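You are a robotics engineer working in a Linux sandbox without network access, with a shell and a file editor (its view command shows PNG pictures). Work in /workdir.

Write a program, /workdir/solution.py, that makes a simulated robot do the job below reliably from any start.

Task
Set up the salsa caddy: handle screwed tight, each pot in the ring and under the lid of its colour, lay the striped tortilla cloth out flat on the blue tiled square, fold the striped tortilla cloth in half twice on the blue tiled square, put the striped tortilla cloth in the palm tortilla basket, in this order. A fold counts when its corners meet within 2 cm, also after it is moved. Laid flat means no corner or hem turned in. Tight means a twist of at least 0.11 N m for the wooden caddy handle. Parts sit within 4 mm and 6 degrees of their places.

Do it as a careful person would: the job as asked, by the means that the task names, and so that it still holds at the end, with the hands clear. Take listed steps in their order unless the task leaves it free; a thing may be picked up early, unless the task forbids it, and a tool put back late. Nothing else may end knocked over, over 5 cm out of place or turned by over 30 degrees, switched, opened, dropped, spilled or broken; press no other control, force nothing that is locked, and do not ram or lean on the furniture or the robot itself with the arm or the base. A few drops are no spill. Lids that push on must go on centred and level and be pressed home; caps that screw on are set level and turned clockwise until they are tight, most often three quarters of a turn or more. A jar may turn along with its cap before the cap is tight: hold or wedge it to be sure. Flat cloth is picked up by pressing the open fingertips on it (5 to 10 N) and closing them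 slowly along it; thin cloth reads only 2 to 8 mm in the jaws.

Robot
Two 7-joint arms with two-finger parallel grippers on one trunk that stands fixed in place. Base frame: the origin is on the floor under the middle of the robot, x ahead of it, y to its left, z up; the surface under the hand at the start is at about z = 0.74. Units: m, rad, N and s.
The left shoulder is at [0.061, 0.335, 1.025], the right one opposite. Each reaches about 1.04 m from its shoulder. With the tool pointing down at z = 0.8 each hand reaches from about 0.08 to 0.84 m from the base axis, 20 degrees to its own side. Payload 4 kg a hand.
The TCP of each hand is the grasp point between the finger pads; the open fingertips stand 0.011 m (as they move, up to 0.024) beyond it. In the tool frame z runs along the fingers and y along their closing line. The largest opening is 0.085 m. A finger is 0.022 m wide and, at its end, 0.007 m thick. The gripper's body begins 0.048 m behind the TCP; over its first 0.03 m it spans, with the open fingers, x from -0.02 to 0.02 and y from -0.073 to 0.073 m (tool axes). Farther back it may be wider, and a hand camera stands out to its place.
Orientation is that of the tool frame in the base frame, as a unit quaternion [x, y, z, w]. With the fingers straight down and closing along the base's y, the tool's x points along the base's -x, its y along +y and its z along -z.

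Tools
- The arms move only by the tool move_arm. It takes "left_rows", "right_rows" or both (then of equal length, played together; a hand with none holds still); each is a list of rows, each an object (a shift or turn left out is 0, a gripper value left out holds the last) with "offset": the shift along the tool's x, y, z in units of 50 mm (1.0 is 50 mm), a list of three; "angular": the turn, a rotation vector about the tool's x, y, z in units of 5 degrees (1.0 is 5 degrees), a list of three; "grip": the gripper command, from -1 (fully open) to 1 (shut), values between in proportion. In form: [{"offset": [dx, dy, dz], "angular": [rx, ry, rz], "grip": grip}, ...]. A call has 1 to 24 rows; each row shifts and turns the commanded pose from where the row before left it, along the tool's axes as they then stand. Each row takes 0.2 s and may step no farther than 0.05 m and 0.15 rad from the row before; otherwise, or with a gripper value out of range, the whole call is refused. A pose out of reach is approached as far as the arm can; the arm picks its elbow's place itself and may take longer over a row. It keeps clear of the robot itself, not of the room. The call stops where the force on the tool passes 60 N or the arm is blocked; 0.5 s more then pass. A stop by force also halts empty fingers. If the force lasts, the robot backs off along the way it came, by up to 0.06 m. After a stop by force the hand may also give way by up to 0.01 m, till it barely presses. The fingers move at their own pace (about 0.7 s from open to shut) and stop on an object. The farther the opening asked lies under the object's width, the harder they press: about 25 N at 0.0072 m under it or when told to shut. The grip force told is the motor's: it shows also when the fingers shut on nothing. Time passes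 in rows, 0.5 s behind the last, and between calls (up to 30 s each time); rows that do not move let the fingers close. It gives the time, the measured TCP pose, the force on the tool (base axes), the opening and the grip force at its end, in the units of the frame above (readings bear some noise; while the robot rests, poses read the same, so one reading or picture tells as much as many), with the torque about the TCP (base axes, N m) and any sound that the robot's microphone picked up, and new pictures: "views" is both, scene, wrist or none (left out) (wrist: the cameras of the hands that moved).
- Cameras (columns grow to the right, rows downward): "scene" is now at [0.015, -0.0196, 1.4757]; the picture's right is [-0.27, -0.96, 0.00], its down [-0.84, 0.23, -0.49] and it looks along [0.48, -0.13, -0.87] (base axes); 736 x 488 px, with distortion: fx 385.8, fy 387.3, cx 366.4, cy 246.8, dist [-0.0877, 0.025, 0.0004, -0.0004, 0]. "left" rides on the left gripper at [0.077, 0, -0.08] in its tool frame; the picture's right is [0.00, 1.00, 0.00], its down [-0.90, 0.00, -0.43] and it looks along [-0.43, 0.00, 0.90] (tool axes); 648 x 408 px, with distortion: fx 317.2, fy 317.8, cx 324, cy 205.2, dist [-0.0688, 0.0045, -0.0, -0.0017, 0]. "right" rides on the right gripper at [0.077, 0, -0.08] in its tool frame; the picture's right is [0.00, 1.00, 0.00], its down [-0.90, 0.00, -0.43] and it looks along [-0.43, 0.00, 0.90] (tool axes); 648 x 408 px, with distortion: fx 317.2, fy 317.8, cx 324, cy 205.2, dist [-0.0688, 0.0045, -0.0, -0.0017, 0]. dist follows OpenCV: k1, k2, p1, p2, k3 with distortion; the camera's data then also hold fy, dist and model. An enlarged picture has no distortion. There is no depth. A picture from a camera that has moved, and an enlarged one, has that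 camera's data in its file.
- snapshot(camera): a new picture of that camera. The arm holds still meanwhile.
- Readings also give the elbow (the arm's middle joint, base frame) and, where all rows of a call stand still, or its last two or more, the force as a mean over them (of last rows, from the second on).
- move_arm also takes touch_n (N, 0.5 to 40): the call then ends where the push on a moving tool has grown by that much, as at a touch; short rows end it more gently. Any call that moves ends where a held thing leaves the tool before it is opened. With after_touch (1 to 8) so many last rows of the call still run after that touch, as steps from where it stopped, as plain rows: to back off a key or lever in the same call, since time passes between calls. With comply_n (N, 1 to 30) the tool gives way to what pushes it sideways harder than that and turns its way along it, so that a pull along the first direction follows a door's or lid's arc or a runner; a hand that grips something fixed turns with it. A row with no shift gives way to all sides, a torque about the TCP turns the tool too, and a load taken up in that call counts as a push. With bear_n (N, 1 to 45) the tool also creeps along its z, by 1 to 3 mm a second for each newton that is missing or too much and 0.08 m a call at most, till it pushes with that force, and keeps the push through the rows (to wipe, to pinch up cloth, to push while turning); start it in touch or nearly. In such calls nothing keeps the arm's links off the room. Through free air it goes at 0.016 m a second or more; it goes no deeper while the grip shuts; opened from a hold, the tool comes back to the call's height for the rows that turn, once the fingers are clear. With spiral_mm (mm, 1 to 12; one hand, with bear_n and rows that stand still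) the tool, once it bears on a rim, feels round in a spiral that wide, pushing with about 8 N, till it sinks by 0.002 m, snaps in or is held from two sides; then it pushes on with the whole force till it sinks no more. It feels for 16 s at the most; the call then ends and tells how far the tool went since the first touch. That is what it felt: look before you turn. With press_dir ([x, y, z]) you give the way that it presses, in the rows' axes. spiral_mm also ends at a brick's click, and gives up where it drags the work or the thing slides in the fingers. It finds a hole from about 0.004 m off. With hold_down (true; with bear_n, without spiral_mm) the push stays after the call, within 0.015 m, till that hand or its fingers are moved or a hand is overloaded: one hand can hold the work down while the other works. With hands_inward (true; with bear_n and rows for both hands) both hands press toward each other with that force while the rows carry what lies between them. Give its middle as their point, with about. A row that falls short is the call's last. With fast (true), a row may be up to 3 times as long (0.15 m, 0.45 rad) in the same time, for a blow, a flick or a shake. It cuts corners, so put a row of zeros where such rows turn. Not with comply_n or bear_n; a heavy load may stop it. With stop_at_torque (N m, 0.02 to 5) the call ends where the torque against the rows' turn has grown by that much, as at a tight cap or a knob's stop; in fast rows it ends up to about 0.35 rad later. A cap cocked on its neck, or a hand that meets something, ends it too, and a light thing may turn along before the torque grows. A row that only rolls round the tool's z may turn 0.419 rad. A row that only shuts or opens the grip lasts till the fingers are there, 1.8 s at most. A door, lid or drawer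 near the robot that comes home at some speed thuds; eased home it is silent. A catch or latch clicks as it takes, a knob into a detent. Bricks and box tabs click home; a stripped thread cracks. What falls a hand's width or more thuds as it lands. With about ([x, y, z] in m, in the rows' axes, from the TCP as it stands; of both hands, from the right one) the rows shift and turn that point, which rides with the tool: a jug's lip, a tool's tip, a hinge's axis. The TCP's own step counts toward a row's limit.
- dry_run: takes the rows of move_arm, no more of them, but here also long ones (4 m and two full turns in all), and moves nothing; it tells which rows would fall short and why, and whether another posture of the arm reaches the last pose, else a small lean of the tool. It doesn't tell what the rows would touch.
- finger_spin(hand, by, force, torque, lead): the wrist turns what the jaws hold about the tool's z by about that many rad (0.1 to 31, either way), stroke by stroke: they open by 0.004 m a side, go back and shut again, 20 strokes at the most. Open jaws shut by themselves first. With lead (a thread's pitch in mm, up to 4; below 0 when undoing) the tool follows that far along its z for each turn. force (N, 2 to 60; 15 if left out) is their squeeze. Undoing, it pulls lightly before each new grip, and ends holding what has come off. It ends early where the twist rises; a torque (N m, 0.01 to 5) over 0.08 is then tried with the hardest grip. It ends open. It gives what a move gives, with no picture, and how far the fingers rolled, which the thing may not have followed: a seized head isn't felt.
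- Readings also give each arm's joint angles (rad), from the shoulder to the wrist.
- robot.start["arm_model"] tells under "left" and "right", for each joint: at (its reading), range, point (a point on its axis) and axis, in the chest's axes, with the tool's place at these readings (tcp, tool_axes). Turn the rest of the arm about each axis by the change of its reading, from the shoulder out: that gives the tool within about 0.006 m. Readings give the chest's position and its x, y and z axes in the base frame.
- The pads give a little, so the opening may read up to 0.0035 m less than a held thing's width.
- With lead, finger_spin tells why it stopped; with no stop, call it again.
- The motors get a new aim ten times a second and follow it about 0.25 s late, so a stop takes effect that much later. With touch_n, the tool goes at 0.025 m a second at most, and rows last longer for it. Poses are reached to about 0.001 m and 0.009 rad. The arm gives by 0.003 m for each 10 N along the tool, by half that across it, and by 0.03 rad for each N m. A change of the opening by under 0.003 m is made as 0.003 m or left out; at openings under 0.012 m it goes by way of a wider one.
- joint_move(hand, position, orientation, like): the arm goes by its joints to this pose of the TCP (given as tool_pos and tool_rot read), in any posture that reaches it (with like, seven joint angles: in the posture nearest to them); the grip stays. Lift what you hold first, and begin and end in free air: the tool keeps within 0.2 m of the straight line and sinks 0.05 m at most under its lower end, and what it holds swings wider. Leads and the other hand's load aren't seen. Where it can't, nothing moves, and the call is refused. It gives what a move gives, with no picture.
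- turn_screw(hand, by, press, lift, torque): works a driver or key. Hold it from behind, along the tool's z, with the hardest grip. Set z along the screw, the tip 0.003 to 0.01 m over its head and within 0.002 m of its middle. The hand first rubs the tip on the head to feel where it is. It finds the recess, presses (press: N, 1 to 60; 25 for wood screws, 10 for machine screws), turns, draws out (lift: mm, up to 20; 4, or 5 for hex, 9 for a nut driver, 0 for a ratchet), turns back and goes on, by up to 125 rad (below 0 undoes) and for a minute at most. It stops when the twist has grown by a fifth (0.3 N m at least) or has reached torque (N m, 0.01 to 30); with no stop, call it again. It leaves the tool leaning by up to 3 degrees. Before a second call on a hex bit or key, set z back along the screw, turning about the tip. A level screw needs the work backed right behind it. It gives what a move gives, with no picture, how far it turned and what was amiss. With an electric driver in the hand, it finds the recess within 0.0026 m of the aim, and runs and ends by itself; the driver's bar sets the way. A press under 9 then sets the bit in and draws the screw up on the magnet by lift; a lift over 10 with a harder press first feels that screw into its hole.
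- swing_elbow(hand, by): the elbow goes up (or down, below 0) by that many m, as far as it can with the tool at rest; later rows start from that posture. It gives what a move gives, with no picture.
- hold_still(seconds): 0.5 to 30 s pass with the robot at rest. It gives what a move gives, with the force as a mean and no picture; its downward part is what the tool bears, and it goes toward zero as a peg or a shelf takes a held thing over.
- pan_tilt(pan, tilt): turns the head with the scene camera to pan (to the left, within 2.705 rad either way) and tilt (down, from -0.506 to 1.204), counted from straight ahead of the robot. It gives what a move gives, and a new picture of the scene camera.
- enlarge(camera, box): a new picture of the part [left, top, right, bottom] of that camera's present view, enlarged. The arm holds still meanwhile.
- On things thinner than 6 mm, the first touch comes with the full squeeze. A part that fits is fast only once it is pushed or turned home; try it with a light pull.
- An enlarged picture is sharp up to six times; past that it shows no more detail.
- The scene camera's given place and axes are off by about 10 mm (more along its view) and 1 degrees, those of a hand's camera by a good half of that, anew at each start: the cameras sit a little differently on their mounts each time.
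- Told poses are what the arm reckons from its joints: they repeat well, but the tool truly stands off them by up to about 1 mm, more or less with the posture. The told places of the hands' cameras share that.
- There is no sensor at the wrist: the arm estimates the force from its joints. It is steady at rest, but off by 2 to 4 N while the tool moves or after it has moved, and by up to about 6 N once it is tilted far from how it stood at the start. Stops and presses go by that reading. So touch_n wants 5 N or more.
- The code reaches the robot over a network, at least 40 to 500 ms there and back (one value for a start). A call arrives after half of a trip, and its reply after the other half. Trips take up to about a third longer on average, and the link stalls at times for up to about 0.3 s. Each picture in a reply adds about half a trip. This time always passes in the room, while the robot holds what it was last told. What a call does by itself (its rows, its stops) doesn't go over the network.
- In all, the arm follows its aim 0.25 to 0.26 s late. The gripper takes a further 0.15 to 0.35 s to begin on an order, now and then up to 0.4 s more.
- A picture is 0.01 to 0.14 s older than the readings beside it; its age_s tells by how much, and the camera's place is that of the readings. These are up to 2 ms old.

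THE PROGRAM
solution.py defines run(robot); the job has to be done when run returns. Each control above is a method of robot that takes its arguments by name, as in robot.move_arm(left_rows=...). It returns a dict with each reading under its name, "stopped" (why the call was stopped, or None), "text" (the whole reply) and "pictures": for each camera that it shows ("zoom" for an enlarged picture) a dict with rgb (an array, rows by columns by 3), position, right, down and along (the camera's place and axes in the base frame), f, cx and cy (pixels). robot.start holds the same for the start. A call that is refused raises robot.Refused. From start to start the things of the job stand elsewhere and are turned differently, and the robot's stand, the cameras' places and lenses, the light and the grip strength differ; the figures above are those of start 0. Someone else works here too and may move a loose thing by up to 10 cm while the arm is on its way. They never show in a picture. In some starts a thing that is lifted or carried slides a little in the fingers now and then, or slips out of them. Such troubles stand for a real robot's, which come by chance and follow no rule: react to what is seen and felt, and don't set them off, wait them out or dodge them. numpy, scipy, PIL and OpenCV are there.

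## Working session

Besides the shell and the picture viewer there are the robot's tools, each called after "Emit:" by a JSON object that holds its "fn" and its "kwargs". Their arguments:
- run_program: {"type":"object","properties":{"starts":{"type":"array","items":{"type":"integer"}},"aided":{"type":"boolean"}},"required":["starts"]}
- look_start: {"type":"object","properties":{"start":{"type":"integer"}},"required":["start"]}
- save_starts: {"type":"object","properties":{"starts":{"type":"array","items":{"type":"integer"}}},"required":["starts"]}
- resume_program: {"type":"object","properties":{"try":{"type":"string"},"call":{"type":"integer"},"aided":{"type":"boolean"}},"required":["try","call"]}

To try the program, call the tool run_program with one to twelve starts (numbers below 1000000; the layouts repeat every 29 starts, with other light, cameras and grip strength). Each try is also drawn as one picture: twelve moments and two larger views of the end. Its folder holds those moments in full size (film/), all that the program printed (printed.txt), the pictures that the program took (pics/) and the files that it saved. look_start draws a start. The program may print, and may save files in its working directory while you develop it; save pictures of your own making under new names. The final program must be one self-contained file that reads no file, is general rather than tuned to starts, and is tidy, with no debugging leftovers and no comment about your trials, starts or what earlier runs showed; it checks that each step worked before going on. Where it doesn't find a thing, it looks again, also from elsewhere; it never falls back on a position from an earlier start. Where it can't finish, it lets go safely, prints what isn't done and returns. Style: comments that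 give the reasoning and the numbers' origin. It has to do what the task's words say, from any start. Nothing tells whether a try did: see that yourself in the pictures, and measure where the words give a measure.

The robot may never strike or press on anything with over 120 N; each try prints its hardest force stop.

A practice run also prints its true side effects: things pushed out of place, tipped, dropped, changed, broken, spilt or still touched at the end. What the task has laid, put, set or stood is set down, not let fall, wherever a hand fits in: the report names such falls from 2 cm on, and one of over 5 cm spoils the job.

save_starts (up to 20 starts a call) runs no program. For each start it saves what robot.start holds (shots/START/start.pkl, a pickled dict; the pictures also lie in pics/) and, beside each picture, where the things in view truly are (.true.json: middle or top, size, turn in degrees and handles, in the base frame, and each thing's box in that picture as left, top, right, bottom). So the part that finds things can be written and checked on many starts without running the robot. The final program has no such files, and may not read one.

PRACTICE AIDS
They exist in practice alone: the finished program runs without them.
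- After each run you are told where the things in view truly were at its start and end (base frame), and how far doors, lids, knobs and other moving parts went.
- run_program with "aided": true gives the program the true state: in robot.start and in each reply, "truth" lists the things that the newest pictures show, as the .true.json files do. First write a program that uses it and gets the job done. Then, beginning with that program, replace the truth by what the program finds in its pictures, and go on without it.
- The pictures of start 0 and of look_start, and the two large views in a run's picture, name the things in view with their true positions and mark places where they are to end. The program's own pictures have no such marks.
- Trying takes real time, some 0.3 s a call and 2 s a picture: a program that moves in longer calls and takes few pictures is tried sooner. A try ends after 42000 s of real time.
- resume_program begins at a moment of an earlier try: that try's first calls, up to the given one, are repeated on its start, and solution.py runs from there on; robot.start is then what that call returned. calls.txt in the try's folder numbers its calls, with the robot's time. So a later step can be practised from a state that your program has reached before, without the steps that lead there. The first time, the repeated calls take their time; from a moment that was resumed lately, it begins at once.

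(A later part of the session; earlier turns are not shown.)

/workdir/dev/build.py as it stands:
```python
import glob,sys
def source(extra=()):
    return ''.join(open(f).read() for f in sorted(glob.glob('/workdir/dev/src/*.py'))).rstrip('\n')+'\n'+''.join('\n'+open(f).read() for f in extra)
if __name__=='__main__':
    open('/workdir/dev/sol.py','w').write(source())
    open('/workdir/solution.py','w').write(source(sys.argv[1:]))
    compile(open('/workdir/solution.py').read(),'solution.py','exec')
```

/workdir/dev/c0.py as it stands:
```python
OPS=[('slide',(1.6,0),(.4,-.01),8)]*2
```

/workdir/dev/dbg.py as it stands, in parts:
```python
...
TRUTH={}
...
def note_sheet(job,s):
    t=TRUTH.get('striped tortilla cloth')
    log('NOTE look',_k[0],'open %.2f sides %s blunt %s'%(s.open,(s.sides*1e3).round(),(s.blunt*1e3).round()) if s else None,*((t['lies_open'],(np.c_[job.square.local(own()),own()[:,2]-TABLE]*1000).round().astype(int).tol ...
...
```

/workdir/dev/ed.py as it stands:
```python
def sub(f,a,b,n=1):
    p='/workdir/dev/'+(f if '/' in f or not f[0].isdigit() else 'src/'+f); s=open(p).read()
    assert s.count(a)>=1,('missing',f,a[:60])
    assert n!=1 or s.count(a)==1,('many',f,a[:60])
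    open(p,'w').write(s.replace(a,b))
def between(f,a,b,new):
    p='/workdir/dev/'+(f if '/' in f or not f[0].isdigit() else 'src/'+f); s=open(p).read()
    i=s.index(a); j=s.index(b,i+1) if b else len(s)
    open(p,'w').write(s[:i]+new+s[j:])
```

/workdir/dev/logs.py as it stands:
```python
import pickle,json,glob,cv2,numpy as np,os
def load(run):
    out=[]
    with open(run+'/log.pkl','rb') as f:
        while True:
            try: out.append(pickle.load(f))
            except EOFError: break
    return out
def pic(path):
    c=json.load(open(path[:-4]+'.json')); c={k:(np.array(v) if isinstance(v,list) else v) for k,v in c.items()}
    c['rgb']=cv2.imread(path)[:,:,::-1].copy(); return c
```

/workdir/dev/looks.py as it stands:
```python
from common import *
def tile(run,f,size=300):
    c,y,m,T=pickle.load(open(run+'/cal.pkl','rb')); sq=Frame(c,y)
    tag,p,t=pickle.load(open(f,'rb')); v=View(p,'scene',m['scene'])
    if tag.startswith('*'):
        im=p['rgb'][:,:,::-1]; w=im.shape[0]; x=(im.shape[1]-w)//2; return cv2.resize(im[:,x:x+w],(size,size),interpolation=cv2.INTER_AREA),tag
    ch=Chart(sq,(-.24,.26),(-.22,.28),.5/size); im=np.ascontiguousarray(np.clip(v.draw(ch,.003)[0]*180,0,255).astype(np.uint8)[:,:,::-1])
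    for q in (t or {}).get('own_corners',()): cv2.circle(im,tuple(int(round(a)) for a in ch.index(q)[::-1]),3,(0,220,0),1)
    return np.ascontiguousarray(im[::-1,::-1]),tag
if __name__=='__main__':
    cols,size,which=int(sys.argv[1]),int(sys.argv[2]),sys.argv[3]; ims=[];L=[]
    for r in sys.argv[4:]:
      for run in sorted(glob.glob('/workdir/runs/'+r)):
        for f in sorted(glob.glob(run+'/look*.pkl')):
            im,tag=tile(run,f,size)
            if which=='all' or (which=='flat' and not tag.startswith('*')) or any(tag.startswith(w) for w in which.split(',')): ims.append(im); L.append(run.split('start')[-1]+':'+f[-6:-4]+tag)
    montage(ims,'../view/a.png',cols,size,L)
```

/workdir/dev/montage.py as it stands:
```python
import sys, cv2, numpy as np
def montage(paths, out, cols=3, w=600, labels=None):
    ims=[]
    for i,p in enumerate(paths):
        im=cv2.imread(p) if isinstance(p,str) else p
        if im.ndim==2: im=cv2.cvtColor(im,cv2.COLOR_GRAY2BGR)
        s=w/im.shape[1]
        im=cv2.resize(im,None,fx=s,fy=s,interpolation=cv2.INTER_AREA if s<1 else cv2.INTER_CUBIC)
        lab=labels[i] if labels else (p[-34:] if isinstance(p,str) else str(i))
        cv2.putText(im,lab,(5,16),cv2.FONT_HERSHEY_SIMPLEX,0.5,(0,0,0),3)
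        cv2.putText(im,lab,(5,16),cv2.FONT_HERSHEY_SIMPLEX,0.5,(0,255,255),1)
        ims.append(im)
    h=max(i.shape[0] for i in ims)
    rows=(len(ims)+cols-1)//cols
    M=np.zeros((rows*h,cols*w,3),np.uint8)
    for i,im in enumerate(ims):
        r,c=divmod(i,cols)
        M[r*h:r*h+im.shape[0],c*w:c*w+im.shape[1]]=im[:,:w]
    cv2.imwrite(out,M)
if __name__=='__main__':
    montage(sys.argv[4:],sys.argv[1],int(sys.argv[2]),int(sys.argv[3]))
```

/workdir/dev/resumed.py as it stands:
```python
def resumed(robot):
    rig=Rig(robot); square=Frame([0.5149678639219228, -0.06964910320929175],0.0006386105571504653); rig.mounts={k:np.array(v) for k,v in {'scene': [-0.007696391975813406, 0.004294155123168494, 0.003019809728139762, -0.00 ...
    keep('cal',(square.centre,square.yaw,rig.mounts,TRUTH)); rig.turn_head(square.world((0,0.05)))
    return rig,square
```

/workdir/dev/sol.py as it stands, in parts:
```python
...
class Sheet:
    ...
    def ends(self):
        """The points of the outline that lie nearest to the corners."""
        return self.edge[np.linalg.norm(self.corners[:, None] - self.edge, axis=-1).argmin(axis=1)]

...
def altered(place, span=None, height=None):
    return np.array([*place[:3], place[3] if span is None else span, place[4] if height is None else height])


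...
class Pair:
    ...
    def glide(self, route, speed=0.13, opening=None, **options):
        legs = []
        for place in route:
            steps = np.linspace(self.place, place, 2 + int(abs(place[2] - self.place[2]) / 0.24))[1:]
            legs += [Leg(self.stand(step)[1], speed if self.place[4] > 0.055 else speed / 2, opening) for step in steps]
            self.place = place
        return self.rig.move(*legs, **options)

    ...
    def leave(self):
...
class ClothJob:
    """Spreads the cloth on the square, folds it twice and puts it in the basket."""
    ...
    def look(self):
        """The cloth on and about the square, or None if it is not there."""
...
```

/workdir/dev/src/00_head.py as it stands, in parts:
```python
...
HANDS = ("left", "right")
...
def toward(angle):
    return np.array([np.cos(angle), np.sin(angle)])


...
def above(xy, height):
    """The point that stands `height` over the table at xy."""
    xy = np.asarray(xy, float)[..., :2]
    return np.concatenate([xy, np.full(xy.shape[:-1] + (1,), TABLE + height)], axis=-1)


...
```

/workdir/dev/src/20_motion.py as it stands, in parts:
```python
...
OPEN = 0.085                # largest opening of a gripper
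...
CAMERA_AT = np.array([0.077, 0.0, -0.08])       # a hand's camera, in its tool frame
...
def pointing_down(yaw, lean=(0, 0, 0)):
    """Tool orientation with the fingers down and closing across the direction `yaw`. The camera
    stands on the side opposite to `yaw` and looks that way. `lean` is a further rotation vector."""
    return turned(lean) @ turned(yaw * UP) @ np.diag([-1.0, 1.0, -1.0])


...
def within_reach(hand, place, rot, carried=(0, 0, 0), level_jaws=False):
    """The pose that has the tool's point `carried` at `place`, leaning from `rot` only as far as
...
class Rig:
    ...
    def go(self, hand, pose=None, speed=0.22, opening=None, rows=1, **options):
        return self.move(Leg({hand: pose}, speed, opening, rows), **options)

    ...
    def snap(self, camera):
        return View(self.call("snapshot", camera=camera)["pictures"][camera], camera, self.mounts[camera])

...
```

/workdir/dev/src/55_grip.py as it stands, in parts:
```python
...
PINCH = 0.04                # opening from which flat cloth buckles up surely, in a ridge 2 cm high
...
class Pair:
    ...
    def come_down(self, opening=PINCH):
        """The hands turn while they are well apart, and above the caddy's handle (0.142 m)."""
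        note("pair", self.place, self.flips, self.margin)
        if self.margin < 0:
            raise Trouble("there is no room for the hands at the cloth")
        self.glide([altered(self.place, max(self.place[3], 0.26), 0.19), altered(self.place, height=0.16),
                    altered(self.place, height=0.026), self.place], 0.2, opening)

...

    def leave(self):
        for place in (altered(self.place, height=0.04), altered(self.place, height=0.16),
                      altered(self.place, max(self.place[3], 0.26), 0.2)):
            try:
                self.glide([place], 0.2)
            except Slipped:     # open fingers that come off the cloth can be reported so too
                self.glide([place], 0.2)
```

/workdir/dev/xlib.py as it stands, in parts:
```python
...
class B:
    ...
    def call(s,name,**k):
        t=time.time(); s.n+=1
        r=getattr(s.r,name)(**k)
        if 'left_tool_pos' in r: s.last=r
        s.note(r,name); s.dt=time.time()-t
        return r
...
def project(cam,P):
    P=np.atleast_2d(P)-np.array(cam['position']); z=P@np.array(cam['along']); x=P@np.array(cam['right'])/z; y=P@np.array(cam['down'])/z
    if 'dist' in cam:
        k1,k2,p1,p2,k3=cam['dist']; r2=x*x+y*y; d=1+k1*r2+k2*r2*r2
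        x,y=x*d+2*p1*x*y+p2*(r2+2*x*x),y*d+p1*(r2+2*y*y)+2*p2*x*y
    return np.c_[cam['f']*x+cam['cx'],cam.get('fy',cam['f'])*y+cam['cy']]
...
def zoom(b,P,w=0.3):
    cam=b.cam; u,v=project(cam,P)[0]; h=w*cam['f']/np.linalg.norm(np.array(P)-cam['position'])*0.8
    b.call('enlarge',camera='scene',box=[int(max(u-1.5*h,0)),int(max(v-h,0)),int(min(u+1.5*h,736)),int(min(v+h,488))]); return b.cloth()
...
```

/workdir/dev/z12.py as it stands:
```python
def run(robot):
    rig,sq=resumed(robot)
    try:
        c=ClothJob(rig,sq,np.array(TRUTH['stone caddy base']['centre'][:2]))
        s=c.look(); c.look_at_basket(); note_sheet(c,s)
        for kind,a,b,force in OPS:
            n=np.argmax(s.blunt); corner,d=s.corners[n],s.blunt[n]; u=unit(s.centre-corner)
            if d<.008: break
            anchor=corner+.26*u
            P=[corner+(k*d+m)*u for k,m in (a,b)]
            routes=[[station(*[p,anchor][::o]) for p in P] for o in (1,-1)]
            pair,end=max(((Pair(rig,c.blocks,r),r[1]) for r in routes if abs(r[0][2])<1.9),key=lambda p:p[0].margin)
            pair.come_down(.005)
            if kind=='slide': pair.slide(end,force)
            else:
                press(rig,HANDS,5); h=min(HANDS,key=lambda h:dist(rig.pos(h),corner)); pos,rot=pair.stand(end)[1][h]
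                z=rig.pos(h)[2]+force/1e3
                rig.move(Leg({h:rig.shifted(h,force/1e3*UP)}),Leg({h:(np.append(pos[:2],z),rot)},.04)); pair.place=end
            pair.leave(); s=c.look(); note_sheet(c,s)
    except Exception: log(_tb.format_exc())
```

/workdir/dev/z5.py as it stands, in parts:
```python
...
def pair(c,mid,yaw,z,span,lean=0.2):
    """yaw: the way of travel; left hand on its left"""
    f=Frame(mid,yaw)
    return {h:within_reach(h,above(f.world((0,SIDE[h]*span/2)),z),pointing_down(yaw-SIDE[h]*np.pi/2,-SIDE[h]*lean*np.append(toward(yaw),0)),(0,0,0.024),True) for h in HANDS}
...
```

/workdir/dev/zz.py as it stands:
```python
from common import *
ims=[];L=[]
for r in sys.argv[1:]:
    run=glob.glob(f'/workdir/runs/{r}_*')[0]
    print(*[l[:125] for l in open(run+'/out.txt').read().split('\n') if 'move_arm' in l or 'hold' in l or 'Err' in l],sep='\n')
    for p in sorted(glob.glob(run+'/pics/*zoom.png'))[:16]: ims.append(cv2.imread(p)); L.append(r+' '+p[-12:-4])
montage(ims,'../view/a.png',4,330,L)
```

View /workdir/view/a.png

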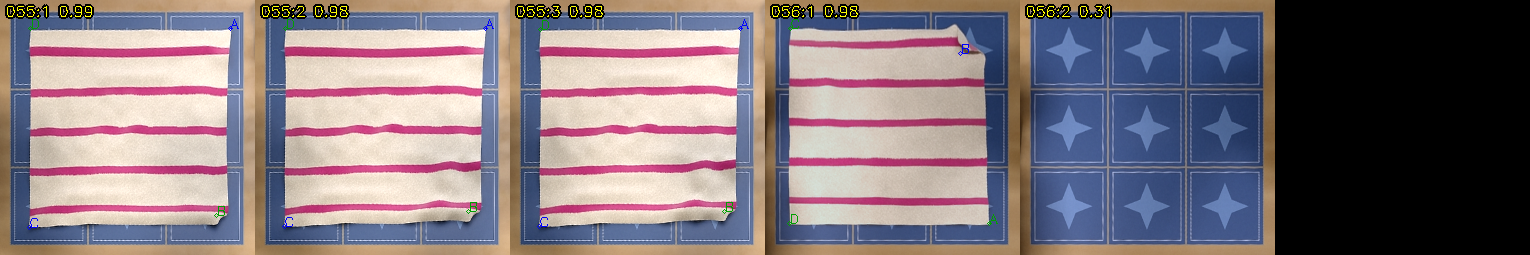

